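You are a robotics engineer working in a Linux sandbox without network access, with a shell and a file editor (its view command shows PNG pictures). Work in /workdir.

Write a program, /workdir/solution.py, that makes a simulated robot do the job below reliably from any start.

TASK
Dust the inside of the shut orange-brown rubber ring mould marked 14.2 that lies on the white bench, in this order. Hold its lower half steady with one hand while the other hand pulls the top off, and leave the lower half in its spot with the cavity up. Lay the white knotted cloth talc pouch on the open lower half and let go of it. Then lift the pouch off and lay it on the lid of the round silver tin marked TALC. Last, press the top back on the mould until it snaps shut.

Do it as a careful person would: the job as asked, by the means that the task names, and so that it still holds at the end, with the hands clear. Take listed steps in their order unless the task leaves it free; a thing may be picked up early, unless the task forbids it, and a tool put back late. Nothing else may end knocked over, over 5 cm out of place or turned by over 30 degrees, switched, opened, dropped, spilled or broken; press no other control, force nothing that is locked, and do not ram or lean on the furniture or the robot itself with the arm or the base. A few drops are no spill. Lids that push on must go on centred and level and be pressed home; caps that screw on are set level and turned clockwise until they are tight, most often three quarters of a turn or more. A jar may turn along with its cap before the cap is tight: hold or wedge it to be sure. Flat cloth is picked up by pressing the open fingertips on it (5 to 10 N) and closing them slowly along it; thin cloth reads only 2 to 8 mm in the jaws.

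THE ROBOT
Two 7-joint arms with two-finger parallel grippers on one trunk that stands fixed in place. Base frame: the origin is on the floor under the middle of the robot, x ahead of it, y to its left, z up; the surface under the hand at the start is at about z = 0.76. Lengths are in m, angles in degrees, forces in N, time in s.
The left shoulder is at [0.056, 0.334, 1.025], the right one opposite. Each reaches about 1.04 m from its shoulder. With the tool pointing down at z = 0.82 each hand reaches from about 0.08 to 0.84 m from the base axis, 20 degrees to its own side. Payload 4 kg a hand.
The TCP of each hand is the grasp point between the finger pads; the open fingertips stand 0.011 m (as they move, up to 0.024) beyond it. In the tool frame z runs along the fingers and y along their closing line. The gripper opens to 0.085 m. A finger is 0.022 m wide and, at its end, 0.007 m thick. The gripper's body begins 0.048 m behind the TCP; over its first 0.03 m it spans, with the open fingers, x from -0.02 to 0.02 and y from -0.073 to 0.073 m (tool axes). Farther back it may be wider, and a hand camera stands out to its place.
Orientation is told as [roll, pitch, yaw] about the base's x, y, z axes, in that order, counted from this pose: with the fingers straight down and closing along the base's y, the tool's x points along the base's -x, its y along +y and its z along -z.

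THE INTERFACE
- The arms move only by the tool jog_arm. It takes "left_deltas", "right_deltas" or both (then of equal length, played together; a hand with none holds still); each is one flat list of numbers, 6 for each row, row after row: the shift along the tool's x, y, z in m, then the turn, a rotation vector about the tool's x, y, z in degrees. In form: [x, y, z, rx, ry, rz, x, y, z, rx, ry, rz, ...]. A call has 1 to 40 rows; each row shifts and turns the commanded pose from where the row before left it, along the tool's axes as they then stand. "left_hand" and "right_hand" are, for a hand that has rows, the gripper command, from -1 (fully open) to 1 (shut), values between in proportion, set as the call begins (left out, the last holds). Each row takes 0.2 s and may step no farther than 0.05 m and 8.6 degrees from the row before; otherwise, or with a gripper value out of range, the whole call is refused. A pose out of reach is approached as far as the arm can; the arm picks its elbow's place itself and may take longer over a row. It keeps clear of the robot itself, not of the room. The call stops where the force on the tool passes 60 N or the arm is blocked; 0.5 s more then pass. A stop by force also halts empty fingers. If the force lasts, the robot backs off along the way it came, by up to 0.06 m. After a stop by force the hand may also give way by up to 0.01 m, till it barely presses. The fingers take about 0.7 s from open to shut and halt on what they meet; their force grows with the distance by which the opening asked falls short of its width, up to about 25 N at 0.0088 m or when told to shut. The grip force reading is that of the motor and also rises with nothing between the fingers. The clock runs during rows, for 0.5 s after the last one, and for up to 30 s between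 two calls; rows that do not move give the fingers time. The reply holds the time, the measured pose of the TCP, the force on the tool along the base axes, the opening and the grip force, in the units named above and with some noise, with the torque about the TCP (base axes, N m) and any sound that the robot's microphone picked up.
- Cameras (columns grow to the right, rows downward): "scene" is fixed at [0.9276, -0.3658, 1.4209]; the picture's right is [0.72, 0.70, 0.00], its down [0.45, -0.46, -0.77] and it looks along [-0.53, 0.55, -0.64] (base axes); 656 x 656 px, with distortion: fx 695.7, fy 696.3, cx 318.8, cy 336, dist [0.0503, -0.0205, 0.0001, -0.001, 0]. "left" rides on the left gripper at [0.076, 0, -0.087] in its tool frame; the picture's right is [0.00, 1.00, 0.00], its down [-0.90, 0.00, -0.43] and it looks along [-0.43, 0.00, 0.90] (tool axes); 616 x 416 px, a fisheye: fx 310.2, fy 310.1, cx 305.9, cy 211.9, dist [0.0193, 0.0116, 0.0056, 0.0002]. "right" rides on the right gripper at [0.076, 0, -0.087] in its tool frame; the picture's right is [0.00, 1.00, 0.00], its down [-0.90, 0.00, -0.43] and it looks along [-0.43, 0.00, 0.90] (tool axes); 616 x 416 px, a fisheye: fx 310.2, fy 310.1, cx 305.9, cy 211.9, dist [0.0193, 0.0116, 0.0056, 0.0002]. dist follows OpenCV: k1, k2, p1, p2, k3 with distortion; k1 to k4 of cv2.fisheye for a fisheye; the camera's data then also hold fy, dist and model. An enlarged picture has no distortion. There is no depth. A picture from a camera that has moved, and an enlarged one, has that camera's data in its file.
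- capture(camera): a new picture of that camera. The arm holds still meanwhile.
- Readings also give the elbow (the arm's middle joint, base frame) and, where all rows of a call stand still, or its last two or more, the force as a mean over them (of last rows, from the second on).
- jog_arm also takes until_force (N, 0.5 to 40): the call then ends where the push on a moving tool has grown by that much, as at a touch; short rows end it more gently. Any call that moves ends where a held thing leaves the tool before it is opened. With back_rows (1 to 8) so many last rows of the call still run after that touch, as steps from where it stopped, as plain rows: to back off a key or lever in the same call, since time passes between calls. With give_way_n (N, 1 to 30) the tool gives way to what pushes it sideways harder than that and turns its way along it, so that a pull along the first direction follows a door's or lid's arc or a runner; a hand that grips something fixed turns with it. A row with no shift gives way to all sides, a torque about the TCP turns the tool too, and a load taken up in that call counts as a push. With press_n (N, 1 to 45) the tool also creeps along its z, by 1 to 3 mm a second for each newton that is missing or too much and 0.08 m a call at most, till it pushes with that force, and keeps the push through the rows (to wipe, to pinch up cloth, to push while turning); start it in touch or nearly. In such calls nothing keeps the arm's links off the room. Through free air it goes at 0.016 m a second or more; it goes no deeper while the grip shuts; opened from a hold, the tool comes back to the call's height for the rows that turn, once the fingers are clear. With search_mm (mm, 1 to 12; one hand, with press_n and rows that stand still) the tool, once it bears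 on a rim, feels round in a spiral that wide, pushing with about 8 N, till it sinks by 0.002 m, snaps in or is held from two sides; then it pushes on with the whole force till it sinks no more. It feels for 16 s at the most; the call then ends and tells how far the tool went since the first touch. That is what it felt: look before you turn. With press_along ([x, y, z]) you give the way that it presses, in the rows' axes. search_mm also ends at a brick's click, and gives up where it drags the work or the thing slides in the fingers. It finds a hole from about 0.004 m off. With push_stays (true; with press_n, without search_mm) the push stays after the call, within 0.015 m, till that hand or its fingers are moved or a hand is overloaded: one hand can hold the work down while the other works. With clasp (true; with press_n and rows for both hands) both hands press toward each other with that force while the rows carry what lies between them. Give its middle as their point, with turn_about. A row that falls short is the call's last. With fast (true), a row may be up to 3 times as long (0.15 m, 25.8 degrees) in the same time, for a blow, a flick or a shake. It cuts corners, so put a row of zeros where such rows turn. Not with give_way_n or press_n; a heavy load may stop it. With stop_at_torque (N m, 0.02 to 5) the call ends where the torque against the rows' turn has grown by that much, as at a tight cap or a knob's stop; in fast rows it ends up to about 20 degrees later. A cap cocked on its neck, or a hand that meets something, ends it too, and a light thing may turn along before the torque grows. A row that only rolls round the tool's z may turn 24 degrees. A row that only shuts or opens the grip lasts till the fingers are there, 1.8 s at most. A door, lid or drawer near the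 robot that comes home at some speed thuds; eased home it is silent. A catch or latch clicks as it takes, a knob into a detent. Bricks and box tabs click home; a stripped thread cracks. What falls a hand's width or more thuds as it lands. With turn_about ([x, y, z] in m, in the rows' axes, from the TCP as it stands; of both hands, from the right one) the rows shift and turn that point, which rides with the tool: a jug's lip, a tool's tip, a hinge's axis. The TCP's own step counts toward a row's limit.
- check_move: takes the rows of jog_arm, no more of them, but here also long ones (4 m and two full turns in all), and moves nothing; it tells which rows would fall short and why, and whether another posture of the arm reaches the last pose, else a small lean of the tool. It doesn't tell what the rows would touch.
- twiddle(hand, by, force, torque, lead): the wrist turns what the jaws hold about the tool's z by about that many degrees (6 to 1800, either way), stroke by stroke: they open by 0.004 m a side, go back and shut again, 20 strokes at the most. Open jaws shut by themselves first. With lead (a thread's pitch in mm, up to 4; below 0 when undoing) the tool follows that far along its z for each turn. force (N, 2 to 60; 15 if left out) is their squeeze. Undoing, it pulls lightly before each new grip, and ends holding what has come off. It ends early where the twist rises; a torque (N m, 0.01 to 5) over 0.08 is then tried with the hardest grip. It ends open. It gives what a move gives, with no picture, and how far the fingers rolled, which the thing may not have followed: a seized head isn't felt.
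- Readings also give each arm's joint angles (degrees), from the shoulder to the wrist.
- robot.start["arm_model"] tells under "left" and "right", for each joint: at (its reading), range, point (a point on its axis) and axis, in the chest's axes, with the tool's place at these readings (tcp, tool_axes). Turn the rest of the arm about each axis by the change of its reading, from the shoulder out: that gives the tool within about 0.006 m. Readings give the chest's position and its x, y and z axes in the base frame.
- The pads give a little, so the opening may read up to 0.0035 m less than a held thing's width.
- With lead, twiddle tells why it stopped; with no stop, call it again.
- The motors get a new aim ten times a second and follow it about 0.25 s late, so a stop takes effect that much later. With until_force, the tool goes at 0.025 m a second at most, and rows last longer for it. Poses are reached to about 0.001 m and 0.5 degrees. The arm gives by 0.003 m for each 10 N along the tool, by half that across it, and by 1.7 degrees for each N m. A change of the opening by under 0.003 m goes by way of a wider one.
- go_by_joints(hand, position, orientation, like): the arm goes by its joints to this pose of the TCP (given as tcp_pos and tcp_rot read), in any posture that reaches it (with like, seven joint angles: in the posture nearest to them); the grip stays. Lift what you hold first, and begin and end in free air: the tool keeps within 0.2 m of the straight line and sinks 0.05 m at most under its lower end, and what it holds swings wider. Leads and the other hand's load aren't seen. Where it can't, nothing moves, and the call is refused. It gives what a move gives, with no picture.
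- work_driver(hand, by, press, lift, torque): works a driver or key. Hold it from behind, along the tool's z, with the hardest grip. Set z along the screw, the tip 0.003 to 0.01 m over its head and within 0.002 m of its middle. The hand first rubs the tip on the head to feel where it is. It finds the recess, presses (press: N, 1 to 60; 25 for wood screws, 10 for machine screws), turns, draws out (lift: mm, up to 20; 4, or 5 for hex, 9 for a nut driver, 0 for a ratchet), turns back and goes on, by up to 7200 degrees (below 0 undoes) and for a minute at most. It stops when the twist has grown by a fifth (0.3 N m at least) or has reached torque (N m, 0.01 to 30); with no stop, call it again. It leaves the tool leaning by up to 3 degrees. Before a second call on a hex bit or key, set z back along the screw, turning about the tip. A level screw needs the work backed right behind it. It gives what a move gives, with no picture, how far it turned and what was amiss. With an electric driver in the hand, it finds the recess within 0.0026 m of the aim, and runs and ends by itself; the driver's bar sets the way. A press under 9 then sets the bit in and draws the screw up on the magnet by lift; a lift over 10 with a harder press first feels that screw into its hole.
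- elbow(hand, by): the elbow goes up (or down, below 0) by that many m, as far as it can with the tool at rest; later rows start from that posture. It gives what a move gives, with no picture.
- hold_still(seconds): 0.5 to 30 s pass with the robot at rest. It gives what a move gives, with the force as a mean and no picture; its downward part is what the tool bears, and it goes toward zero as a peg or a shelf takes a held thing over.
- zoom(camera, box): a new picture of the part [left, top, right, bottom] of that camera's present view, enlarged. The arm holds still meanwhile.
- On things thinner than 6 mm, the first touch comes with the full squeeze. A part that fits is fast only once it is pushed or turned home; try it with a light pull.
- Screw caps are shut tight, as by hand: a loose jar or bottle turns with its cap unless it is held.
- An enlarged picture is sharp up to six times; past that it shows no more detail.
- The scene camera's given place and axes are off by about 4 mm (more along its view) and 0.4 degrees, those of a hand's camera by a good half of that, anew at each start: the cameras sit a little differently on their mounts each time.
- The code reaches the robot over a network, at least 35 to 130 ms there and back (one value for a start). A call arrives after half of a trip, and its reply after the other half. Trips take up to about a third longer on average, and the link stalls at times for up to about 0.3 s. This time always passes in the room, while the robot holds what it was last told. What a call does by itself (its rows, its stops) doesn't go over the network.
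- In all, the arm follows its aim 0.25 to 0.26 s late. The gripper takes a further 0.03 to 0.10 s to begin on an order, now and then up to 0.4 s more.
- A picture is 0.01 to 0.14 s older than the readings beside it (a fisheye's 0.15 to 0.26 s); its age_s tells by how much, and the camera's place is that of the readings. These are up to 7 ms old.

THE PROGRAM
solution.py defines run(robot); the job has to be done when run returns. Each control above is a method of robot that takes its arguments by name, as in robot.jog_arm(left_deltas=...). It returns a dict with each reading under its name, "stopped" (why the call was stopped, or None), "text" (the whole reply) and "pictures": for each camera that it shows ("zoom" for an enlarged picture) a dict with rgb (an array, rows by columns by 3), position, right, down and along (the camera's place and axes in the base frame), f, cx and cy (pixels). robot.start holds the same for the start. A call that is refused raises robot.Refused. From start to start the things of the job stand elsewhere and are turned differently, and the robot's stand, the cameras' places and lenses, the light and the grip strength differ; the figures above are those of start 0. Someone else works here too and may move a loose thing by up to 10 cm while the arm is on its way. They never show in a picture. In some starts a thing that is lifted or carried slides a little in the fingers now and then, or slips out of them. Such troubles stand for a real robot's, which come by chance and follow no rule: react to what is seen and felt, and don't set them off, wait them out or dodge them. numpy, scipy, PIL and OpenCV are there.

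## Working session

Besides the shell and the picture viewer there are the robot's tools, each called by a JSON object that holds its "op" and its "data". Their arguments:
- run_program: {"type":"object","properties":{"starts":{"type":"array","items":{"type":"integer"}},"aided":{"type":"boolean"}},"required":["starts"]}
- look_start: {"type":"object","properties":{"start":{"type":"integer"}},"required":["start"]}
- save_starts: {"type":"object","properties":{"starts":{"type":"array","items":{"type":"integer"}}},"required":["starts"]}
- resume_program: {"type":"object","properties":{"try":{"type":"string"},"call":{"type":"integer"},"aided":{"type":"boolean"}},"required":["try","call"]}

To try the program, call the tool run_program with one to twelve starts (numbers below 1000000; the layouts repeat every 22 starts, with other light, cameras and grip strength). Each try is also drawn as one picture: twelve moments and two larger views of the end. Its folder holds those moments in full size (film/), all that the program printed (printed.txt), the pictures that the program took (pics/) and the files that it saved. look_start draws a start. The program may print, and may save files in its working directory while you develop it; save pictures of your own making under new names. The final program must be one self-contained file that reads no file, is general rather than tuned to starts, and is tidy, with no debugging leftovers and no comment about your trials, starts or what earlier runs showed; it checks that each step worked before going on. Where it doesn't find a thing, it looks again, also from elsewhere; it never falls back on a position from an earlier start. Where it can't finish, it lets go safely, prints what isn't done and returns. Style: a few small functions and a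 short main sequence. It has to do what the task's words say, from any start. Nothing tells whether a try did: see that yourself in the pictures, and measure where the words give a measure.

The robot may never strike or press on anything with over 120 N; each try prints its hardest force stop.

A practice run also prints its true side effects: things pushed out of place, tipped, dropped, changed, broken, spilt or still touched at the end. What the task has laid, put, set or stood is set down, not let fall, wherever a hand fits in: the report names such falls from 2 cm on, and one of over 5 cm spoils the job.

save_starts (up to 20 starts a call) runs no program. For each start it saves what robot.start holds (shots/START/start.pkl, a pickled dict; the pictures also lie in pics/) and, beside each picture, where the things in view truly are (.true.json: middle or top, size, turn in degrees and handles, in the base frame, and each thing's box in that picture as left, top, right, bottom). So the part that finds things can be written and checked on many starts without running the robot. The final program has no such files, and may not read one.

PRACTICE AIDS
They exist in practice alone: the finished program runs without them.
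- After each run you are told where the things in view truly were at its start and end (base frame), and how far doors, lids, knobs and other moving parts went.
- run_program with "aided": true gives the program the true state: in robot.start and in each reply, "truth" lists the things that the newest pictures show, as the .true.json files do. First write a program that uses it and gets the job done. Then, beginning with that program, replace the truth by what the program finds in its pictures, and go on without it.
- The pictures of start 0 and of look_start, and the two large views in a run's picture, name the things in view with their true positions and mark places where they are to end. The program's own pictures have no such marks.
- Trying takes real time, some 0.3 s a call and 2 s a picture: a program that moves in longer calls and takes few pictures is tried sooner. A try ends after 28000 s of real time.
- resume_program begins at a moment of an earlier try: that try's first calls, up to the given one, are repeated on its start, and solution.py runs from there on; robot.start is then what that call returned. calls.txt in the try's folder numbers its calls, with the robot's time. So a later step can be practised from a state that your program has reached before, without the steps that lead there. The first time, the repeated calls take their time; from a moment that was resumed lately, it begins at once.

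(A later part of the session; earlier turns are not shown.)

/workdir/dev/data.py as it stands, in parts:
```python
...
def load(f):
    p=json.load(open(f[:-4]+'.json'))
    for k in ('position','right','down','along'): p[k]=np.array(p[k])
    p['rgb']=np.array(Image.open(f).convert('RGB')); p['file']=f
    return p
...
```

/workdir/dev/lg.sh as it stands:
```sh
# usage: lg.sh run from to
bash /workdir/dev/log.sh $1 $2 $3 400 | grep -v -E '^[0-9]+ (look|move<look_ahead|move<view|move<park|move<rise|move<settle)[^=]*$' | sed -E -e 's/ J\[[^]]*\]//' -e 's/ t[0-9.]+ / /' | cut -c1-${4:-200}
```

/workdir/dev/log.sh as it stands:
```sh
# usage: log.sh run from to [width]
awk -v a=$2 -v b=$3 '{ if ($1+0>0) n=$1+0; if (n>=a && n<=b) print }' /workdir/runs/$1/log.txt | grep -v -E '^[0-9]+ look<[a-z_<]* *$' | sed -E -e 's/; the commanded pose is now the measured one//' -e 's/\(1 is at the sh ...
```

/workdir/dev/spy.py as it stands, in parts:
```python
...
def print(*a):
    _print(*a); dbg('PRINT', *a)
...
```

```bash
cd /workdir && n=$(grep -B3 -m1 "nothing under" runs/033_start1006/log.txt | head -1 | cut -d' ' -f1); bash dev/lg.sh 033_start1006 $((n-2)) $((n+66))
```

```text
127 move<carry_pouch L [0.7387, 0.1402, 0.8583] [-0.3, 34.9, -126.9] F[-1.0, -0.2, -0.7] w0.0139 g29.8   pouch=[0.741, 0.138, 0.835, 0, 0]
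128 move<carry_pouch L [0.7354, 0.1427, 0.8417] [0.3, 35.0, -126.5] F[0.3, 0.2, -0.4] w0.0139 g29.8   pouch=[0.738, 0.14, 0.818, 0, 0]
129 shift<touch_down L [0.7337, 0.1425, 0.799] [0.3, 35.0, -126.5] F[1.2, -0.3, 0.3] w0.0139 g29.8 ['TOUCH']  pouch=[0.735, 0.141, 0.781, 0, 0]
130 grip<carry_pouch L [0.7345, 0.1425, 0.7986] [0.2, 35.0, -126.6] F[-0.2, -0.3, 0.0] w0.0849 g0.0 ['heard: pop']  pouch=[0.735, 0.142, 0.778, 0, 0] tin=[0.818, 0.08, 0.78, -87.0, 2]
131 move<rise L [0.7324, 0.1429, 0.8932] [0.3, 35.0, -126.5] F[-0.6, -0.1, -0.4] w0.0853 g0.0   tin=[0.818, 0.081, 0.779, -87.0, 0]
PRINT put_pouch_on_tin: there was nothing under the pouch
   > find_tin (0.8193 0.0799 yaw 0.0 h 0.0230 t 0.0)
   > find_tin (0.8193 0.0814 yaw 0.0 h 0.0230 t 0.0)
   > find_pouch (0.7375 0.1458 yaw 50.7 h 0.0000 t 0.0)
142 move<pick_pouch L [0.713, 0.1262, 0.8491] [-0.1, 42.0, -129.3] F[0.1, -0.6, -1.4] w0.0851 g0.1  
143 shift<pick_pouch L [0.7353, 0.1484, 0.7913] [0.1, 42.0, -129.2] F[-0.5, 0.0, 2.0] w0.0852 g0.7   tin=[0.819, 0.081, 0.781, -88.0, 4]
144 grip<pick_pouch L [0.7356, 0.1478, 0.7933] [-0.1, 42.4, -129.6] F[0.0, 0.2, 4.2] w0.014 g32.0   pouch=[0.736, 0.145, 0.778, 0, 0] tin=[0.806, 0.096, 0.784, -92.0, 12]
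145 move<pick_pouch L [0.732, 0.1495, 0.858] [0.1, 41.7, -129.0] F[1.2, 0.1, -0.7] w0.0137 g30.6   pouch=[0.734, 0.145, 0.838, 0, 0]
146 move<carry_pouch L [0.8207, 0.0822, 0.8593] [-0.1, 42.1, -147.8] F[0.0, 0.3, 0.0] w0.0137 g30.5   pouch=[0.821, 0.078, 0.839, 0, 0]
147 move<carry_pouch L [0.8187, 0.0817, 0.8394] [-0.2, 42.0, -147.8] F[0.7, 0.8, -1.1] w0.0137 g30.7   pouch=[0.819, 0.078, 0.819, 0, 0]
148 shift<touch_down L [0.8193, 0.0807, 0.8301] [0.1, 42.0, -147.6] F[0.8, -0.5, 1.0] w0.0137 g30.3 ['TOUCH']  pouch=[0.82, 0.076, 0.811, 0, 0] tin=[0.806, 0.096, 0.788, -91.0, 0]
149 grip<carry_pouch L [0.819, 0.0806, 0.8294] [0.0, 42.0, -147.7] F[-0.2, 0.5, 0.5] w0.0854 g0.1   pouch=[0.822, 0.074, 0.81, 0, 0]
   > find_pouch (0.8327 0.0932 yaw -141.8 h 0.0000 t 0.0)
PRINT put_pouch_on_tin True ('low', [0.576, -0.073, 0.77], -110.0) ('top', [0.538, -0.176, 0.769], -110.0) ('pouch', [0.823, 0.073, 0.81], None) ('tin', [0.806, 0.096, 0.788], -91.0)
   > find_halves (0.5761 -0.0719 yaw -20.1 h 0.0175 t 0.0) (0.5374 -0.1771 yaw -20.4 h 0.0175 t 0.0)
PRINT fooled locate_mould (0.02, -0.02)
160 move<grip_top R [0.5596, -0.1966, 0.821] [0.1, 0.0, -110.3] F[1.3, 0.4, 0.5] w0.0848 g0.1  
161 shift<creep R [0.5558, -0.1962, 0.7883] [-0.1, 0.0, -110.3] F[0.7, -1.1, 1.9] w0.0848 g0.3 ['TOUCH'] 
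PRINT shut_mould: the right hand met something
162 shift<let_go R [0.554, -0.1977, 0.8336] [0.1, -0.1, -110.2] F[0.3, 0.0, -0.3] w0.0848 g0.1  
   > find_halves (0.5762 -0.0715 yaw -20.1 h 0.0175 t 0.0) (0.5376 -0.1767 yaw -20.6 h 0.0175 t 0.0)
166 move<grip_top R [0.5366, -0.1777, 0.8214] [-0.3, -0.2, -110.8] F[1.1, 0.3, 0.2] w0.0848 g0.1  
167 shift<creep R [0.538, -0.1777, 0.7823] [-0.3, -0.2, -110.7] F[-0.4, -0.2, -0.4] w0.0848 g0.0  
169 grip<grip_half R [0.5376, -0.1767, 0.7816] [0.0, 0.2, -110.7] F[0.5, -0.1, 0.2] w0.0706 g0.1  
170 grip<grip_half R [0.5378, -0.1768, 0.7817] [0.1, 0.2, -110.7] F[0.6, -0.9, 0.1] w0.068 g3.1  
171 grip<grip_half R [0.5378, -0.1768, 0.7819] [0.1, 0.2, -110.7] F[-0.1, 0.1, 1.2] w0.068 g32.2  
172 shift<shut_mould R [0.537, -0.1776, 0.8112] [0.0, 0.2, -110.7] F[0.0, -0.4, -0.4] w0.068 g32.8   top=[0.537, -0.177, 0.798, -110.0, 0]
173 move<shut_mould R [0.5539, -0.1316, 0.8119] [0.0, 0.1, -110.1] F[0.1, -0.2, -0.7] w0.068 g32.6   top=[0.554, -0.131, 0.799, -110.0, 0]
PRINT shut_mould: the top is askew in the fingers
175 shift<touch_down R [0.5541, -0.1322, 0.7819] [0.0, 0.1, -110.2] F[0.4, -0.6, 0.3] w0.068 g31.9 ['TOUCH']  top=[0.554, -0.132, 0.769, -110.0, 0]
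176 grip<let_go R [0.5541, -0.1322, 0.782] [0.0, 0.1, -110.2] F[0.2, 0.1, -0.3] w0.0852 g0.0  
177 shift<let_go R [0.5552, -0.1317, 0.8266] [0.1, 0.2, -110.2] F[0.3, 1.0, 0.1] w0.0852 g0.0  
   > find_halves (0.5757 -0.0717 yaw -20.1 h 0.0175 t 0.0) (0.5539 -0.1311 yaw -20.1 h 0.0175 t 0.0)
181 move<grip_top R [0.554, -0.1314, 0.8214] [0.0, 0.1, -110.0] F[0.1, -0.4, -0.3] w0.0852 g0.0  
182 shift<creep R [0.5539, -0.131, 0.7828] [0.0, 0.1, -110.0] F[0.1, -0.5, 0.6] w0.0852 g0.1  
184 grip<grip_half R [0.5539, -0.1309, 0.7811] [0.0, 0.1, -110.0] F[0.4, -1.0, -0.3] w0.0711 g0.2  
185 grip<grip_half R [0.554, -0.1311, 0.7813] [0.0, 0.1, -110.0] F[0.3, 0.0, 0.7] w0.0681 g2.1  
186 grip<grip_half R [0.554, -0.1311, 0.7815] [0.0, 0.1, -110.0] F[-0.3, 0.1, 0.8] w0.0681 g31.9  
187 shift<shut_mould R [0.5544, -0.1302, 0.8113] [0.0, 0.1, -110.0] F[0.1, -1.3, 0.2] w0.0681 g32.1   top=[0.554, -0.131, 0.799, -110.0, 0]
188 move<shut_mould R [0.5537, -0.1328, 0.8108] [-0.3, -0.3, -110.5] F[-0.1, -0.5, -1.3] w0.0681 g32.3   top=[0.553, -0.134, 0.798, -110.0, 1]
PRINT shut_mould: the top is askew in the fingers
190 shift<touch_down R [0.5522, -0.1321, 0.7817] [-0.3, -0.3, -110.5] F[-0.1, -0.7, -0.7] w0.0681 g32.2 ['TOUCH']  top=[0.552, -0.133, 0.769, -110.0, 0]
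191 grip<let_go R [0.5527, -0.1329, 0.7818] [-0.3, -0.3, -110.5] F[-0.2, 0.2, -0.1] w0.0852 g0.0  
192 shift<let_go R [0.5531, -0.1334, 0.8275] [-0.2, -0.2, -110.5] F[-1.0, 0.3, 0.7] w0.0852 g0.1  
   > find_halves (0.5758 -0.0717 yaw -20.1 h 0.0175 t 0.0) (0.5516 -0.1322 yaw -20.8 h 0.0175 t 0.0)
```

```bash
cd /workdir && bash dev/lg.sh 033_start1002 51 88 190 | grep -v -E 'grip_half|let_go'; python3 - <<'X'
import json
P=json.load(open('/workdir/runs/033_start1006/pics.json'))
print([(i,p['n'],p['why'][:2]) for i,p in enumerate(P) if 'aim_top' in p['why']][:2], len(P))
X
ls runs/033_start1006/pics/*.png | wc -l; ls runs/033_start1006/pics/*.png | head -50 | tail -18 | xargs -n1 basename | tr '\n' ' '
```

```text
51 move<lay_top_aside L [0.5195, -0.2084, 0.8122] [-0.2, -17.8, -90.1] F[-1.0, 1.2, 1.1] w0.0678 g25.3   low=[0.519, -0.216, 0.77, -88.0, 0] top=[0.519, -0.216, 0.788, -90.0, 2]
52 move<lay_top_aside L [0.5208, -0.2497, 0.8114] [0.3, -18.1, -90.2] F[0.6, 6.0, 8.9] w0.0678 g25.9   low=[0.521, -0.257, 0.77, -87.0, 0] top=[0.521, -0.258, 0.787, -90.0, 1]
53 shift<touch_down L [0.5204, -0.2507, 0.8113] [0.1, -18.1, -90.2] F[1.0, 0.6, 0.7] w0.0678 g25.7 ['heard: snap', 'TOUCH'] 
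   > find_halves (0.5192 -0.2583 yaw 0.9 h 0.0175 t 0.0) (0.5192 -0.2583 yaw 0.9 h 0.0350 t 0.0)
   > find_halves (0.5198 -0.2572 yaw 0.8 h 0.0175 t 0.0) (0.5198 -0.2572 yaw 0.8 h 0.0350 t 0.0)
PRINT open_mould: the top still rests on the lower half
   > find_halves (0.5196 -0.2578 yaw 0.3 h 0.0175 t 0.0) (0.5196 -0.2578 yaw 0.3 h 0.0350 t 0.0)
64 move<pull_top_off R [0.5204, -0.3448, 0.8292] [0.3, 59.8, -89.8] F[-0.3, 0.3, 0.1] w0.0846 g0.0  
65 move<pull_top_off L [0.5179, -0.1874, 0.9224] [-0.3, -18.0, -89.5] F[-0.2, -0.7, -1.0] w0.0853 g0.0  
66 move<pull_top_off R [0.5208, -0.3222, 0.7855] [-0.5, 60.0, -89.9] F[-0.1, 0.9, -0.1] w0.0846 g0.0  
67 move<pull_top_off L [0.5196, -0.2393, 0.8387] [-0.3, -18.0, -89.6] F[0.9, 0.2, -0.3] w0.0853 g0.0  
68 shift<creep R [0.5195, -0.2947, 0.7813] [-0.4, 59.9, -89.9] F[-0.6, 0.8, -0.7] w0.0846 g0.1  
69 shift<creep L [0.5197, -0.2528, 0.7999] [-0.2, -18.0, -89.6] F[-0.6, -0.5, -0.9] w0.0853 g0.2  
   > find_halves (0.5196 -0.2584 yaw 0.6 h 0.0175 t 0.0) (0.5196 -0.2584 yaw 0.6 h 0.0350 t 0.0)
77 grip<pull_top_off R [0.5196, -0.2935, 0.7792] [0.3, 60.3, -89.3] F[-0.2, -0.4, -0.3] w0.0709 g0.0  
78 move<pull_top_off L [0.5192, -0.2508, 0.8001] [-0.1, -18.1, -89.6] F[-2.0, -0.1, 5.0] w0.0679 g26.6 ['heard: snap'] 
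79 grip<pull_top_off R [0.5201, -0.2937, 0.7795] [0.4, 60.3, -89.3] F[2.6, -0.5, 0.7] w0.0687 g5.0  
80 shift<pull_top_off L [0.5196, -0.2491, 0.8062] [-0.1, -18.0, -89.6] F[1.0, -0.2, -1.0] w0.0679 g26.7 ['heard: pop']  top=[0.52, -0.257, 0.792, -90.0, 0]
81 move<pull_top_off L [0.5193, -0.2515, 0.8226] [-0.1, -18.1, -89.6] F[0.5, -0.1, -0.9] w0.0679 g26.8   top=[0.519, -0.26, 0.808, -90.0, 3]
86 move<pull_top_off L [0.5197, -0.25, 0.8104] [0.6, -18.0, -89.8] F[0.6, -0.5, -1.2] w0.0679 g26.5   top=[0.52, -0.258, 0.796, -90.0, 3]
87 move<lay_top_aside L [0.5203, -0.3146, 0.8117] [-0.3, -18.4, -90.0] F[-0.1, 0.6, -0.2] w0.0679 g26.8   top=[0.52, -0.323, 0.797, -90.0, 3]
88 move<lay_top_aside L [0.5204, -0.3353, 0.8048] [0.1, -18.2, -89.7] F[-0.6, -0.7, -1.3] w0.0679 g26.7 ['left hand out of reach, approached as far as the arm can: row 3 (row 3: joint 4 at i
PRINT open_mould: the left hand fell short of its aim
[(39, 174, ['look', 'aim_top']), (41, 189, ['look', 'aim_top'])] 56
59
160_left.png 162_left.png 164_left.png 166_left.png 168_left.png 181_left.png 183_left.png 185_left.png 189_right.png 195_right.png 205_right.png 212_right.png 221_right.png 228_right.png 241_right.png 247_right.png 257_right.png 263_right.png 
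```

```bash
cd /workdir && cat dev/build.sh && wc -l src/*.py && cat src/a_head.py src/b_see.py
```

```text
cd /workdir; cat src/a_head.py src/b_see.py src/c_move.py src/d_job.py > solution.py
if [ "$1" = spy ]; then cat dev/spy.py >> solution.py; fi
python3 -m pyflakes solution.py 2>/dev/null; python3 -c "import ast;ast.parse(open('solution.py').read())"; wc -l solution.py
   57 src/a_head.py
  224 src/b_see.py
  141 src/c_move.py
  345 src/d_job.py
  767 total
"""Dust the ring mould: open it, lay the talc pouch on it, put the pouch on the tin, shut it.

The right hand steadies the lower half while the left pulls the top off and lays it aside.
The left hand carries the pouch, and the right hand presses the top back on.
Lengths are in m and angles in degrees; places are in the base frame, heights count from the bench.
"""
import re
from collections import namedtuple
from contextlib import suppress

import cv2
import numpy as np
from scipy.optimize import least_squares
from scipy.spatial.transform import Rotation

BENCH = 0.76
LENGTH, WIDTH, HALF, BEVEL = 0.068, 0.050, 0.0175, 0.0025  # one half of the mould
POUCH_LENGTH, POUCH_WIDTH = 0.185, 0.052
LID_RADIUS, LABEL_RADIUS, TIN_HEIGHT = 0.056, 0.040, 0.023
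OPEN, FINGER_WIDTH = 0.085, 0.022
CAMERA = np.array([0.076, 0.0, -0.087])  # in the tool's axes
REACH = 0.9  # how far out the hands work
CLEAR, CARRY = 0.13, 0.10  # heights at which an empty hand, and the pouch's drooping ends, pass over everything
UP = np.array([0.0, 0.0, 1.0])

# A thing's middle, the heading of its long side, the height of its upper face and its tilt.
Place = namedtuple("Place", "xy yaw height tilt", defaults=(0.0, 0.0))


class Mishap(Exception):
    """A step went wrong in a way that a fresh look and another try may mend."""


def check(condition, problem):
    if not condition:
        raise Mishap(problem)


def heading(yaw):
    return np.array([np.cos(np.radians(yaw)), np.sin(np.radians(yaw))])


def bearing(xy):
    return np.degrees(np.arctan2(xy[1], xy[0]))


def nearest_turn(yaw, wanted, period=180):
    """The angle nearest to `wanted` that differs from `yaw` by whole periods."""
    return wanted + (yaw - wanted + period / 2) % period - period / 2


def gap(a, b):
    return float(np.linalg.norm(np.subtract(a, b)))


def above(xy, height):
    return np.append(xy, BENCH + height)


# ---------------------------------------------------------------- seeing

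def lens(picture):
    matrix = np.array([[picture["f"], 0, picture["cx"]], [0, picture["fy"], picture["cy"]], [0, 0, 1.0]])
    return matrix, np.array(picture["dist"], float), np.array([picture[key] for key in ("right", "down", "along")])


def to_pixels(picture, points):
    matrix, dist, axes = lens(picture)
    local = (points - picture["position"]) @ axes.T
    off_axis = np.hypot(local[..., 0], local[..., 1]) + 1e-9
    angle = np.arctan2(off_axis, local[..., 2])
    scale = angle * np.polyval([*dist[::-1], 1], angle ** 2) / off_axis
    return local[..., :2] * scale[..., None] * matrix.diagonal()[:2] + matrix[:2, 2]


def to_rays(picture, pixels):
    matrix, dist, axes = lens(picture)
    flat = cv2.fisheye.undistortPoints(pixels[:, None].astype(float), matrix, dist)[:, 0]
    return np.column_stack([flat, np.ones(len(flat))]) @ axes


def on_plane(picture, rays, height):
    eye = picture["position"]
    return eye[:2] + rays[:, :2] * (BENCH + height - eye[2]) / np.minimum(rays[:, 2:], -1e-3)


def grid_around(middle, half, cell):
    steps = cell * np.arange(-round(half / cell), round(half / cell) + 1)
    return np.dstack(np.meshgrid(middle[0] + steps, middle[1] + steps, indexing="ij"))


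def top_view(picture, image, grid, height):
    """What `image` shows at the grid's places, were they at that height."""
    pixels = to_pixels(picture, np.dstack([grid, np.full(grid.shape[:2], BENCH + height)]))
    return cv2.remap(image, pixels.astype(np.float32), None, cv2.INTER_LINEAR)


def blur(image, sigma):
    return cv2.GaussianBlur(image.astype(np.float32), (0, 0), sigma)


def correlate(image, pattern):
    return cv2.filter2D(image, -1, pattern, borderType=cv2.BORDER_CONSTANT)


def orange(rgb):
    red, green, blue = cv2.split(blur(rgb, 0.7))
    total = red + green + blue + 12
    warmth = (red - blue) / total
    white = np.median(warmth[total >= np.percentile(total, 70)])
    hue = (green - blue) / np.maximum(red - blue, 1)
    return np.uint8((warmth > white + 0.09) & (hue > 0.08) & (hue < 0.62) & (total > 60))


def black(rgb):
    value = blur(rgb.max(2), 1)
    return cv2.morphologyEx(np.uint8(value < 0.27 * np.percentile(value, 75)), cv2.MORPH_OPEN, np.ones((5, 5)))


def orange_rims(picture):
    """For each orange patch in reach, the rays to its rim, save where a finger or the frame cuts it."""
    mask = cv2.morphologyEx(orange(picture["rgb"]), cv2.MORPH_OPEN, np.ones((3, 3)))
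    hidden = cv2.dilate(black(picture["rgb"]) & (1 - mask), np.ones((7, 7)))
    hidden[:2], hidden[-2:], hidden[:, :2], hidden[:, -2:] = 1, 1, 1, 1
    for contour in cv2.findContours(mask, cv2.RETR_EXTERNAL, cv2.CHAIN_APPROX_NONE)[0]:
        pixels = contour[:, 0][hidden[contour[:, 0, 1], contour[:, 0, 0]] == 0]
        if cv2.contourArea(contour) > 500 and len(pixels) > 60:
            rays = to_rays(picture, pixels)
            rim = on_plane(picture, rays, HALF)
            if np.linalg.norm(rim, axis=1).max() < REACH and 0.04 < np.ptp(rim, axis=0).max() < 0.2:
                yield rays


CORNERS = np.array(list(np.ndindex(2, 2, 2))) * 2 - 1
ROUNDING = np.array([step / np.linalg.norm(step) for step in np.ndindex(3, 3, 3) if any(step)])


def outside(picture, rays, block, thickness):
    """How far each ray passes outside the outline of a bevelled block."""
    shape = CORNERS[:, None] * (np.array([LENGTH, WIDTH, thickness]) / 2 - BEVEL + BEVEL * ROUNDING)
    turn = Rotation.from_euler("xz", [block.tilt, block.yaw], degrees=True)
    points = turn.apply(shape.reshape(-1, 3)) + above(block.xy, block.height - thickness / 2)
    flat = on_plane(picture, points - picture["position"], HALF)
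    hull = flat[cv2.convexHull(np.float32(flat), returnPoints=False)[:, 0]]
    sides = np.roll(hull, -1, 0) - hull
    normals = sides[:, ::-1] * [1, -1] / np.linalg.norm(sides, axis=1, keepdims=True)
    return (on_plane(picture, rays, HALF) @ normals.T - (hull * normals).sum(1)).max(1)


def fit_block(picture, rays, height, thickness, free=3):
    """The block whose outline follows the rays, and its misfit. `free` 4 fits its height too, 5 its tilt."""
    rim = on_plane(picture, rays, height - thickness / 2)
    middle = (rim.min(0) + rim.max(0)) / 2

    def block(values):
        x, y, yaw, lift, tilt = np.pad(values, (0, 5 - free))
        return Place(middle + [x / 1000, y / 1000], yaw, height + lift / 1000, tilt)

    fits = [least_squares(lambda values: 1000 * outside(picture, rays, block(values), thickness),
                          [0, 0, yaw, 0, 0][:free], loss="soft_l1", f_scale=0.4, max_nfev=30) for yaw in (-50, 10, 70)]
    best = min(fits, key=lambda fit: fit.cost)
    return block(best.x), np.abs(best.fun).mean() / 1000


def fine_detail(rgb):
    grey = np.log(rgb.mean(2) + 10)
    return blur(grey, 1) - blur(grey, 2.2)


def shows_cavity(picture, half):
    """Whether the middle of a half shows sharp detail: the cavity has it, the plain top has not."""
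    return top_view(picture, fine_detail(picture["rgb"]), grid_around(half.xy, 0.012, 0.0005), HALF).std() > 0.025


def find_shut_mould(picture):
    """The shut mould at the height that it seems to have, or None."""
    for rays in sorted(orange_rims(picture), key=len, reverse=True):
        block, misfit = fit_block(picture, rays, 2 * HALF, 2 * HALF, free=4)
        if misfit < 0.001 and abs(block.height - 2 * HALF) < 0.02:
            return block


def find_halves(picture):
    """The lower half and the top where they are shut or lie apart, each None if it is not seen so."""
    lower = top = None
    for rays in sorted(orange_rims(picture), key=len):
        stack, stack_misfit = fit_block(picture, rays, 2 * HALF, 2 * HALF)
        half, half_misfit = fit_block(picture, rays, HALF, HALF)
        if stack_misfit < min(half_misfit, 0.0007) and not shows_cavity(picture, stack):
            lower, top = stack._replace(height=HALF), stack
        elif half_misfit < 0.001 and shows_cavity(picture, half):
            lower = half
        elif half_misfit < 0.001:
            top = half
    return lower, top


def find_heap(pictures, last_lower):
    """The lower half and the top where they touch, from their joint outline in several pictures; else two Nones."""
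    views = [(picture, rays[::3]) for picture in pictures for rays in orange_rims(picture)]
    if len(views) < len(pictures):
        return None, None

    def halves(values):
        return (Place(last_lower.xy + values[0:2] / 1000, last_lower.yaw + values[2], HALF),
                Place(last_lower.xy + values[3:5] / 1000, last_lower.yaw + values[5], values[6] / 1000, values[7]))

    def misses(values):
        return 1000 * np.hstack([np.min([outside(*view, half, HALF) for half in halves(values)], 0) for view in views])

    rim = np.vstack([on_plane(*view, HALF) for view in views])
    away = 1000 * (rim.min(0) + rim.max(0) - 2 * last_lower.xy)
    poses = [(1000 * HALF, 0), (1500 * HALF, 25), (1500 * HALF, -25), (2000 * HALF, 0)]
    best = min((least_squares(misses, [0, 0, 0, *away, 0, *pose], loss="soft_l1", f_scale=0.4, max_nfev=30)
                for pose in poses), key=lambda fit: fit.cost)
    return halves(best.x) if np.abs(best.fun).mean() < 1.2 else (None, None)


def whitish(rgb):
    colour = blur(rgb, 1.5) + 10
    bright = colour.sum(2)
    colour /= bright[..., None]
    white = np.median(colour[bright >= np.percentile(bright, 60)], axis=0)
    return np.uint8((bright > 0.18 * np.percentile(bright, 85)) & (np.abs(colour - white).sum(2) < 0.14))


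def raised_cloth(pictures, grid):
    """Where the pictures' fine detail is white and agrees best at a height well above the bench."""
    heights = np.arange(0, 0.09, 0.0025)
    details = [np.tanh(fine_detail(picture["rgb"]) / 0.02) for picture in pictures]
    matches = []
    for height in heights:
        a, b, c = (top_view(picture, detail, grid, height) for picture, detail in zip(pictures, details))
        weakest = np.min([blur(a * b, 3), blur(b * c, 3), blur(c * a, 3)], 0)
        matches.append(3 * weakest / (blur(a * a + b * b + c * c, 3) + 0.03))
    height, match = heights[np.argmax(matches, 0)], np.max(matches, 0)
    white = top_view(pictures[0], whitish(pictures[0]["rgb"]), grid, height)
    return (match > 0.4) & (match > matches[0] + 0.25) & (height > 0.018) & (white > 0)


def outside_pouch(offsets, yaw):
    along = np.maximum(np.abs(offsets @ heading(yaw)) - (POUCH_LENGTH - POUCH_WIDTH) / 2, 0)
    return np.hypot(along, offsets @ heading(yaw + 90)) - POUCH_WIDTH / 2


def find_pouch(pictures, near, cell=0.0015):
    """The pouch-shaped heap of folds in three pictures, or None."""
    grid = grid_around(near, 0.24, cell)
    raised = raised_cloth(pictures, grid)
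    cloth, spots = blur(raised, 1)[::2, ::2], grid[::2, ::2].reshape(-1, 2)
    nearby, best = np.linalg.norm(spots - near, axis=1) < 0.16, (0, 0, 0)
    for yaw in range(0, 180, 6):
        distance = outside_pouch(grid_around([0, 0], 0.12, 2 * cell), yaw)
        inside, around = distance < 0, (distance > 0.008) & (distance < 0.025)
        scores = correlate(cloth, inside / inside.sum() - around / around.sum()).ravel() * nearby
        best = max(best, (scores.max(), yaw, scores.argmax()))
    score, yaw, middle = best[0], best[1], spots[best[2]]
    if score < 0.4:
        return None
    for _ in range(3):
        mine = raised & (outside_pouch(grid - middle, yaw) < 0.008)
        middle = grid[mine].mean(0)
        yaw = bearing(np.linalg.eigh(np.cov(grid[mine].T))[1][:, 1])
    return Place(middle, yaw)


def find_tin(picture, near, cell=0.0015):
    """Where edges run round both the lid's rim and its label, or None."""
    grid = grid_around(near, 0.24, cell)
    slopes = [np.gradient(np.log(blur(plane, 1) + 10)) for plane in cv2.split(top_view(picture, picture["rgb"], grid, TIN_HEIGHT))]
    edges = sum((along_x + 1j * along_y) ** 2 for along_x, along_y in slopes)
    edges /= np.abs(edges) + 0.0002
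    x, y = cv2.split(grid_around([0, 0], LID_RADIUS + 0.006, cell))
    scores = []
    for radius in (LID_RADIUS, LABEL_RADIUS):
        ring = np.exp(-((np.hypot(x, y) - radius) / 0.002) ** 2)
        ring = ring / ring.sum() * np.exp(2j * np.arctan2(y, x))
        scores.append(correlate(edges.real, ring.real) + correlate(edges.imag, ring.imag))
    score = (np.minimum(*scores) + np.mean(scores, 0)) / 2
    if score.max() > 0.58:
        return Place(grid.reshape(-1, 2)[score.argmax()], 0, TIN_HEIGHT)
```

```bash
cd /workdir && cat src/c_move.py src/d_job.py
```

```text
# ---------------------------------------------------------------- moving

def tool_axes(pitch, yaw, roll=0.0):
    return Rotation.from_euler("xyz", [roll, pitch, yaw], degrees=True).as_matrix() @ np.diag([-1.0, 1.0, -1.0])


def tip_reach(width):
    """How far the fingertips stand beyond the TCP: they advance on an arc as they shut."""
    return 0.057 * np.sqrt(1 - (width / 0.114 - 0.094) ** 2) - 0.0323


def grip_point(xy, lowest, pitch, yaw, width):
    """The TCP that has the fingertips over `xy` at this opening, their lowest corner at the height `lowest`."""
    tips = above(xy, lowest + FINGER_WIDTH / 2 * abs(np.sin(np.radians(pitch))))
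    return tips - tool_axes(pitch, yaw)[:, 2] * tip_reach(width)


class Link:
    """Passes calls to the robot; keeps the newest readings and what the mould's catch last sounded like."""

    def __init__(self, robot):
        self.robot, self.readings, self.shut = robot, dict(robot.start), True

    def call(self, control, **arguments):
        reply = getattr(self.robot, control)(**arguments)
        self.readings.update(reply)
        for sound in re.findall(r"\b(snap|pop)\b", " ".join(re.findall(r"heard:.*", reply["text"]))):
            self.shut = sound == "snap"
        return reply


class Hand:
    """One arm with its gripper and camera. Its yaw counts on past 180, so the wrist turns the way it can."""

    def __init__(self, link, name):
        self.link, self.name = link, name
        self.home = {"position": self.position, "orientation": self.read("tcp_rot"), "like": self.read("joint angles")}
        _, self.pitch, self.yaw = self.home["orientation"]
        self.camera_shift = np.zeros(3)

    def read(self, key):
        return np.array(self.link.readings[f"{self.name}_{key}"], float)

    @property
    def position(self):
        return self.read("tcp_pos")

    @property
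    def axes(self):
        roll, pitch, yaw = self.read("tcp_rot")
        return tool_axes(pitch, yaw, roll)

    @property
    def width(self):
        return float(self.read("gripper_width"))

    def jog(self, rows, **options):
        """Plays rows; returns why they were stopped, if they were."""
        for first in range(0, len(rows), 40):
            options[f"{self.name}_deltas"] = np.ravel(rows[first:first + 40]).tolist()
            stopped = self.link.call("jog_arm", **options)["stopped"]
            if stopped:
                return stopped

    def move(self, position, pitch=None, yaw=None, step=0.035, within=0.012):
        """Goes in a straight line through free air, `step` to a row."""
        pitch, yaw = (self.pitch if pitch is None else pitch), (self.yaw if yaw is None else yaw)
        shift, axes, rows = position - self.position, self.axes, []
        legs = int(abs(yaw - self.yaw) // 150) + 1
        for leg_pitch, leg_yaw in np.linspace([self.pitch, self.yaw], [pitch, yaw], legs + 1)[1:]:
            turn = Rotation.from_matrix(axes.T @ tool_axes(leg_pitch, leg_yaw)).as_rotvec(degrees=True)
            count = int(max(np.linalg.norm(shift) / legs / step, np.linalg.norm(turn) / 8)) + 1
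            for _ in range(count):
                rows.append([*(axes.T @ shift / legs / count), *(turn / count)])
                axes = axes @ Rotation.from_rotvec(turn / count, degrees=True).as_matrix()
        stopped = self.jog(rows + [[0] * 6])
        _, self.pitch, reached = self.read("tcp_rot")
        self.yaw = nearest_turn(reached, (self.yaw + yaw) / 2, 360)
        check(not stopped, f"the {self.name} hand was {stopped}")
        check(gap(self.position, position) < within, f"the {self.name} hand fell short of its aim")
        self.pitch, self.yaw = pitch, yaw

    def settle(self, position, pitch=None, yaw=None, step=0.02, within=0.0007):
        """Moves, then works off what is left of the error."""
        for _ in range(5):
            self.move(position, pitch, yaw, step)
            if gap(self.position, position) < within:
                break

    def shift(self, by, step=0.02, **options):
        count = int(np.linalg.norm(by) / step) + 1
        return self.jog([[*(self.axes.T @ by / count), 0, 0, 0]] * count, **options)

    def touch_down(self, depth):
        """Sinks until it meets something; tells whether it did."""
        return bool(self.shift(-depth * UP, 0.002, until_force=3))

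    def creep(self, position):
        """Covers the last stretch to a grip slowly, and stops at any touch."""
        check(not self.shift(position - self.position, 0.004, until_force=4), f"the {self.name} hand met something")

    def grip(self, *widths):
        for width in widths:
            self.jog([[0] * 6], **{f"{self.name}_hand": float(np.clip(1 - 2 * width / OPEN, -1, 1))})

    def holds(self, thinnest, thickest):
        return thinnest < self.width < thickest and self.read("finger_force") > 3

    def rise(self, height):
        if self.position[2] < BENCH + height - 0.005:
            self.move(above(self.position[:2], height))

    def let_go(self):
        """Sets down what it holds, opens, backs off along its fingers and rises."""
        spare = self.position[2] - BENCH - 0.015
        if self.holds(0.003, OPEN) and spare > 0.006:
            self.touch_down(spare)
        if self.width < OPEN - 0.003:
            self.grip(OPEN)
        if self.position[2] < BENCH + 0.09:
            self.shift(0.005 * UP - 0.04 * self.axes[:, 2])
        self.rise(CLEAR)

    def unwind(self):
        """Where the arm has wound up to a joint's end, goes back to the posture that it began in."""
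        if np.abs(self.read("joint angles")).max() > 170:
            self.shift(self.home["position"] - self.position)
            self.link.call("go_by_joints", hand=self.name, **{key: value.tolist() for key, value in self.home.items()})
            _, self.pitch, self.yaw = self.home["orientation"]

    def look(self):
        picture = self.link.call("capture", camera=self.name)["pictures"][self.name]
        return {**picture, "position": picture["position"] + self.axes @ self.camera_shift}

    def look_from(self, xy, height, pitch, yaw):
        """A picture with the TCP at that height and the camera straight over `xy`."""
        self.rise(min(height, CLEAR))
        self.move(above(xy - (tool_axes(pitch, yaw) @ CAMERA)[:2], height), pitch, yaw, within=0.04)
        return self.look()


# ---------------------------------------------------------------- finding the things

class Job:
    """The two hands, and where the things were last seen."""

    def __init__(self, robot):
        self.link = Link(robot)
        self.left, self.right = Hand(self.link, "left"), Hand(self.link, "right")
        self.lower = self.top = self.pouch = self.tin = self.pouch_home = None

    def side(self):
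        """The direction across the mould, toward the robot's left."""
        return heading(self.lower.yaw + 90)

    def park(self, hand):
        """Takes a hand up and out to its own side of the mould, where it is not in the other's way."""
        outward = 1 if hand is self.left else -1
        if outward * (hand.position[1] - self.lower.xy[1]) < 0.28:
            hand.rise(CLEAR)
            yaw, out = (180, 0.3) if hand is self.left else (-90, 0.42)
            hand.move(above(self.lower.xy + [-0.04, outward * out], 0.18), 0, yaw)


def search(look_at, places, name):
    """Looks at one place after another, and follows a find until it is seen from close by."""
    for near in places:
        for _ in range(3):
            found = look_at(near)
            if not found:
                break
            if gap(found.xy, near) < 0.04:
                return found
            near = found.xy
    raise Mishap(f"the {name} was not found")


def survey_mould(job):
    """Finds the shut mould, then sees it from opposite sides: the mean is its place, the rest the camera's error."""
    right = job.right

    def look_at(near, yaw=0, height=0.14):
        return find_shut_mould(right.look_from(near - 0.04 * heading(yaw), height, 0, yaw))

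    rough = search(look_at, np.array([[0.5, -0.1], [0.4, -0.2], [0.4, 0.0], [0.62, -0.2], [0.62, 0.0]]), "mould")
    first, second = (look_at(rough.xy, yaw, 0.105) for yaw in (0, -180))
    check(first and second and gap(first.xy, second.xy) < 0.015, "the mould is no longer where it was")
    middle = (first.xy + second.xy) / 2
    right.camera_shift += right.axes.T @ (above(middle, 2 * HALF) - above(second.xy, second.height))
    job.lower = Place(middle, nearest_turn(second.yaw, 0), HALF)
    job.top = job.lower._replace(height=2 * HALF)


def locate_mould(job):
    """Finds both halves from above with the right hand."""
    def view(xy, height=0.14):
        return job.right.look_from(xy, height, 0, -90)

    def look_at(near):
        lower, top = find_halves(view(near + [0, 0.02]))
        if not lower and not top:
            lower, top = find_heap([view(near + eye) for eye in ([-0.09, 0], [0, 0.09], [0.09, 0])], job.lower)
        if not lower or not top:
            lower, top = find_halves(view(near, 0.26))
        if lower and top:
            job.top = top._replace(yaw=nearest_turn(top.yaw, job.top.yaw))
            return lower._replace(yaw=nearest_turn(lower.yaw, job.lower.yaw))

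    job.park(job.left)
    job.lower = search(look_at, job.lower.xy + [[0, 0], [0, 0.1], [0.08, 0], [0, -0.1]], "mould")


def look_ahead(job, near, offset):
    """A picture from the left hand, which leans the more the farther out it looks."""
    pitch = np.interp(near[0], [0.45, 0.6], [15, 30])
    job.park(job.right)
    return job.left.look_from(near + offset + [0.005 * (30 - pitch), 0], 0.16, pitch, 180)


def vantages(job, last, spread):
    """Where a thing was last seen, then places spread over the bench round the mould."""
    return ([last.xy] if last else []) + list(job.lower.xy + np.array(spread))


def locate_pouch(job):
    def look_at(near):
        offsets = [[-0.04, 0], [-0.08, 0.025], [-0.08, -0.025]]
        return find_pouch([look_ahead(job, near, offset) for offset in offsets], near)

    spread = [[0.02, 0.18], [0.02, 0.34], [0.14, 0.16], [0.12, 0.0], [0.0, -0.05]]
    job.pouch = search(look_at, vantages(job, job.pouch, spread), "pouch")
    job.pouch_home = job.pouch_home or job.pouch


def locate_tin(job):
    def look_at(near):
        return find_tin(look_ahead(job, near, [-0.06, 0]), near)

    spread = [[0.18, 0.16], [0.18, 0.0], [0.05, 0.3], [0.03, 0.13], [0.26, 0.2]]
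    job.tin = search(look_at, vantages(job, job.tin, spread), "tin")


def patch(xy, yaw, length, width):
    """Points that fill a rectangle round `xy`."""
    steps = np.array(list(np.ndindex(13, 5))) / [12, 4] - 0.5
    return xy + steps * [length, width] @ [heading(yaw), heading(yaw + 90)]


def reach_over(points, half):
    local = (points - half.xy) @ np.transpose([heading(half.yaw), heading(half.yaw + 90)])
    return (np.abs(local) < [LENGTH / 2, WIDTH / 2]).all(1).any()


def grip_spot(job, thing, yaw, leeway):
    """Where across a thing the fingers get lowest, as near its middle as may be, and the height of what is under them."""
    def floor(xy):
        sweep = patch(xy, yaw, OPEN + 0.018, FINGER_WIDTH + 0.006)
        if job.tin and np.linalg.norm(sweep - job.tin.xy, axis=1).min() < LID_RADIUS:
            return TIN_HEIGHT
        return HALF * any(reach_over(sweep, half) for half in (job.lower, job.top) if half is not thing)

    shifts = sorted(np.arange(-leeway, leeway + 0.001, 0.005), key=abs)
    spot = min((thing.xy + shift * heading(thing.yaw + 90) for shift in shifts), key=floor)
    return spot, floor(spot)


# ---------------------------------------------------------------- the mould

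def grip_half(hand):
    """Shuts gently, and only as far as gives the full force: the fingers would strike a half that slipped out."""
    hand.grip(LENGTH + 0.003, LENGTH - 0.001, LENGTH - 0.009)


def holds_half(hand):
    return hand.holds(LENGTH - 0.005, LENGTH + 0.003)


def lay_top_aside(job, hand):
    """Carries the top, held just clear of the lower half, low to the right of it and sets it down."""
    held = hand.position[:2] - job.top.xy
    height = hand.position[2] - BENCH
    hand.move(above(job.lower.xy - 0.065 * job.side() + held, height), step=0.015)
    hand.move(above(job.lower.xy - 0.11 * job.side() + held, height - 0.01), step=0.015)
    hand.let_go()


def pull_top_off(job):
    """The right hand grips the lower half's ends from the side, the left the top's from above, and pulls."""
    left, right = job.left, job.right
    middle, yaw, side = job.lower.xy, job.lower.yaw, np.append(job.side(), 0)
    hold = grip_point(middle - 0.0215 * job.side(), 0.001, 60, yaw - 90, LENGTH)
    pull = grip_point(middle + 0.002 * job.side(), HALF + 0.003, -18, yaw + 270, LENGTH)
    right.move(hold - 0.05 * side + 0.05 * UP, 60, yaw - 90)
    left.move(pull + 0.06 * side + 0.12 * UP, -18, yaw + 270)
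    right.move(hold - 0.03 * side + 0.006 * UP)
    left.move(pull + 0.012 * side + 0.04 * UP)
    right.creep(hold + 0.002 * UP)
    left.creep(pull)
    _, top = find_halves(right.look())
    check(top and gap(top.xy, middle) < 0.004, "the mould is no longer where it was")
    right.settle(hold)
    left.settle(pull)
    grip_half(left)
    right.grip(LENGTH + 0.003)
    for squeeze in (0.0015, 0.005):  # the pads reach past the parting line, so they squeeze no harder than they must
        left.move(pull - 0.004 * UP, step=0.003)  # pressed down, the catch cannot spring while the right hand shuts
        right.grip(LENGTH - squeeze)
        check(holds_half(left) and right.width > LENGTH - 0.001, "the hands missed the mould")
        left.shift(0.01 * UP, 0.0016)
        if not job.link.shut:
            break
    left.move(pull + 0.022 * UP, step=0.003)
    check(holds_half(left) and right.width > LENGTH - 0.001, "the top did not come off")
    right.let_go()
    job.park(right)
    left.move(pull + 0.011 * UP)
    lay_top_aside(job, left)


def grip_top(job):
    """The right hand takes the top by its ends from above, beside the lower half if it can, else over it."""
    right, top = job.right, job.top
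    xy, floor = grip_spot(job, top, top.yaw, 0.01)
    grip = grip_point(xy, floor + 0.004, 0, top.yaw - 90, LENGTH)
    right.move(grip + 0.04 * UP, 0, top.yaw - 90)
    right.creep(grip + 0.002 * UP)
    right.settle(grip)
    grip_half(right)
    check(holds_half(right), "the hand missed the top")


def top_in_the_way(job):
    return reach_over(patch(job.top.xy, job.top.yaw, LENGTH + 0.014, WIDTH + 0.014), job.lower)


def open_mould(job):
    """Gets the top off the lower half, whether it is shut or just rests on it, and onto the bench beside it."""
    if job.lower:
        locate_mould(job)
    else:
        survey_mould(job)
    if not top_in_the_way(job):
        return
    if gap(job.top.xy, job.lower.xy) < 0.003:
        pull_top_off(job)
    else:
        grip_top(job)
        job.right.shift((3 * HALF - job.top.height) * UP, 0.004)
        lay_top_aside(job, job.right)
    locate_mould(job)
    check(not top_in_the_way(job), "the top still rests on the lower half")


def aim_top(job):
    """Sees the held top and the lower half in one picture; gives the TCP's place and yaw that seat the top."""
    right = job.right
    picture = right.look()
    rims = sorted(orange_rims(picture), key=lambda rays: gap(on_plane(picture, rays, 2 * HALF).mean(0), right.position[:2]))
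    check(holds_half(right) and len(rims) > 1, "the two halves are not both in view")
    top, top_misfit = fit_block(picture, rims[0], right.position[2] - BENCH - 0.007, HALF, free=5)
    lower, lower_misfit = fit_block(picture, rims[1], HALF, HALF)
    check(top_misfit < 0.0015 and abs(top.tilt) < 6, "the top is askew in the fingers")
    check(lower_misfit < 0.001 and gap(lower.xy, job.lower.xy) < 0.01, "the lower half is no longer where it was")
    turn = nearest_turn(lower.yaw - top.yaw, 0)
    offset = Rotation.from_euler("z", turn, degrees=True).apply(right.position - above(top.xy, top.height))
    return above(lower.xy, 2 * HALF) + offset, nearest_turn(right.read("tcp_rot")[2], right.yaw, 360) + turn


def shut_mould(job):
    right = job.right
    open_mould(job)
    grip_top(job)
    right.shift((HALF + 0.013) * UP)
    beside = np.append(job.lower.xy - 0.065 * job.side(), right.position[2])
    for _ in range(3):
        right.move(beside, 0, job.lower.yaw - 90, step=0.015)
        seat, yaw = aim_top(job)
        right.move(seat + 0.013 * UP, 0, yaw, step=0.015)
        right.settle(seat + 0.008 * UP)
        check(right.touch_down(0.018) and holds_half(right), "the top did not meet the lower half")
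        right.jog([[0] * 6] * 6, press_n=14)
        if job.link.shut:
            break
        right.shift(0.012 * UP, 0.004)
    check(job.link.shut, "the top did not snap on")
    right.grip(OPEN)
    locate_mould(job)
    check(job.link.shut and gap(job.top.xy, job.lower.xy) < 0.003, "the mould did not stay shut")


# ---------------------------------------------------------------- the pouch

def holds_pouch(hand):
    return hand.holds(0.004, 0.045)


def pick_pouch(job):
    """Pinches the pouch in the middle and lifts it; gives the TCP's height over what the pouch lay on."""
    left = job.left
    locate_pouch(job)
    yaw = nearest_turn(job.pouch.yaw, bearing(job.pouch.xy))
    xy, floor = grip_spot(job, job.pouch, yaw + 90, 0.03)
    lean = np.interp(gap(xy, 0), [0.5, 0.7], [30, 42])
    grip = np.append(xy, grip_point(xy, floor + 0.004, lean, 180 + yaw, 0.012)[2])
    left.move(grip + 0.06 * UP - 0.03 * np.append(heading(yaw), 0), lean, 180 + yaw)
    if left.shift(grip - left.position, 0.004, until_force=4):
        left.shift(0.004 * UP)
    left.grip(0)
    check(holds_pouch(left), "the hand missed the pouch")
    left.move(above(xy, CARRY), step=0.015)
    return grip[2] - BENCH - floor


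def carry_pouch(job, goal):
    """Takes the pouch to `goal` and lets go of it there; gives the height at which it came to rest."""
    left = job.left
    resting = pick_pouch(job)
    check(holds_pouch(left), "the pouch slipped out")
    left.move(above(goal.xy, CARRY), yaw=180 + nearest_turn(goal.yaw, bearing(goal.xy)), step=0.02)
    job.pouch = goal
    check(holds_pouch(left), "the pouch slipped out")
    left.move(above(goal.xy, resting + 0.05), step=0.01)
    left.touch_down(0.05)
    height = left.position[2] - BENCH - resting
    left.grip(OPEN)
    left.rise(CLEAR)
    return height


def lay_pouch_on(job, target):
    for _ in range(2):
        check(carry_pouch(job, target) > target.height, "there was nothing under the pouch")
        locate_pouch(job)
        if gap(job.pouch.xy, target.xy) < 0.02:
            return
    raise Mishap("the pouch does not lie squarely on it")


def uncover(job, locate):
    """Finds a thing; if the pouch may be hiding it, that goes back to where it first lay."""
    try:
        locate(job)
    except Mishap:
        locate_pouch(job)
        carry_pouch(job, job.pouch_home)
        locate(job)


def dust_mould(job):
    uncover(job, locate_mould)
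    lay_pouch_on(job, job.lower)


def put_pouch_on_tin(job):
    uncover(job, locate_tin)
    lay_pouch_on(job, job.tin._replace(yaw=bearing(job.tin.xy - job.lower.xy)))


# ---------------------------------------------------------------- the job

def attempt(job, step, tries=10):
    """Does a step; after a mishap both hands let go and it begins afresh."""
    for _ in range(tries):
        try:
            step(job)
            return True
        except (Mishap, job.link.robot.Refused) as problem:
            print(f"{step.__name__}: {problem}")
        for hand in (job.left, job.right):
            with suppress(Mishap, job.link.robot.Refused):
                hand.let_go()
                hand.unwind()
    return False


def run(robot):
    job = Job(robot)
    steps = {"pull the top off": open_mould, "lay the pouch on the lower half": dust_mould,
             "lay the pouch on the tin": put_pouch_on_tin, "press the top back on": shut_mould}
    for done, step in enumerate(steps.values()):
        if not attempt(job, step):
            print("Not done:", "; ".join(list(steps)[done:]))
            return
    print("Done.")
```

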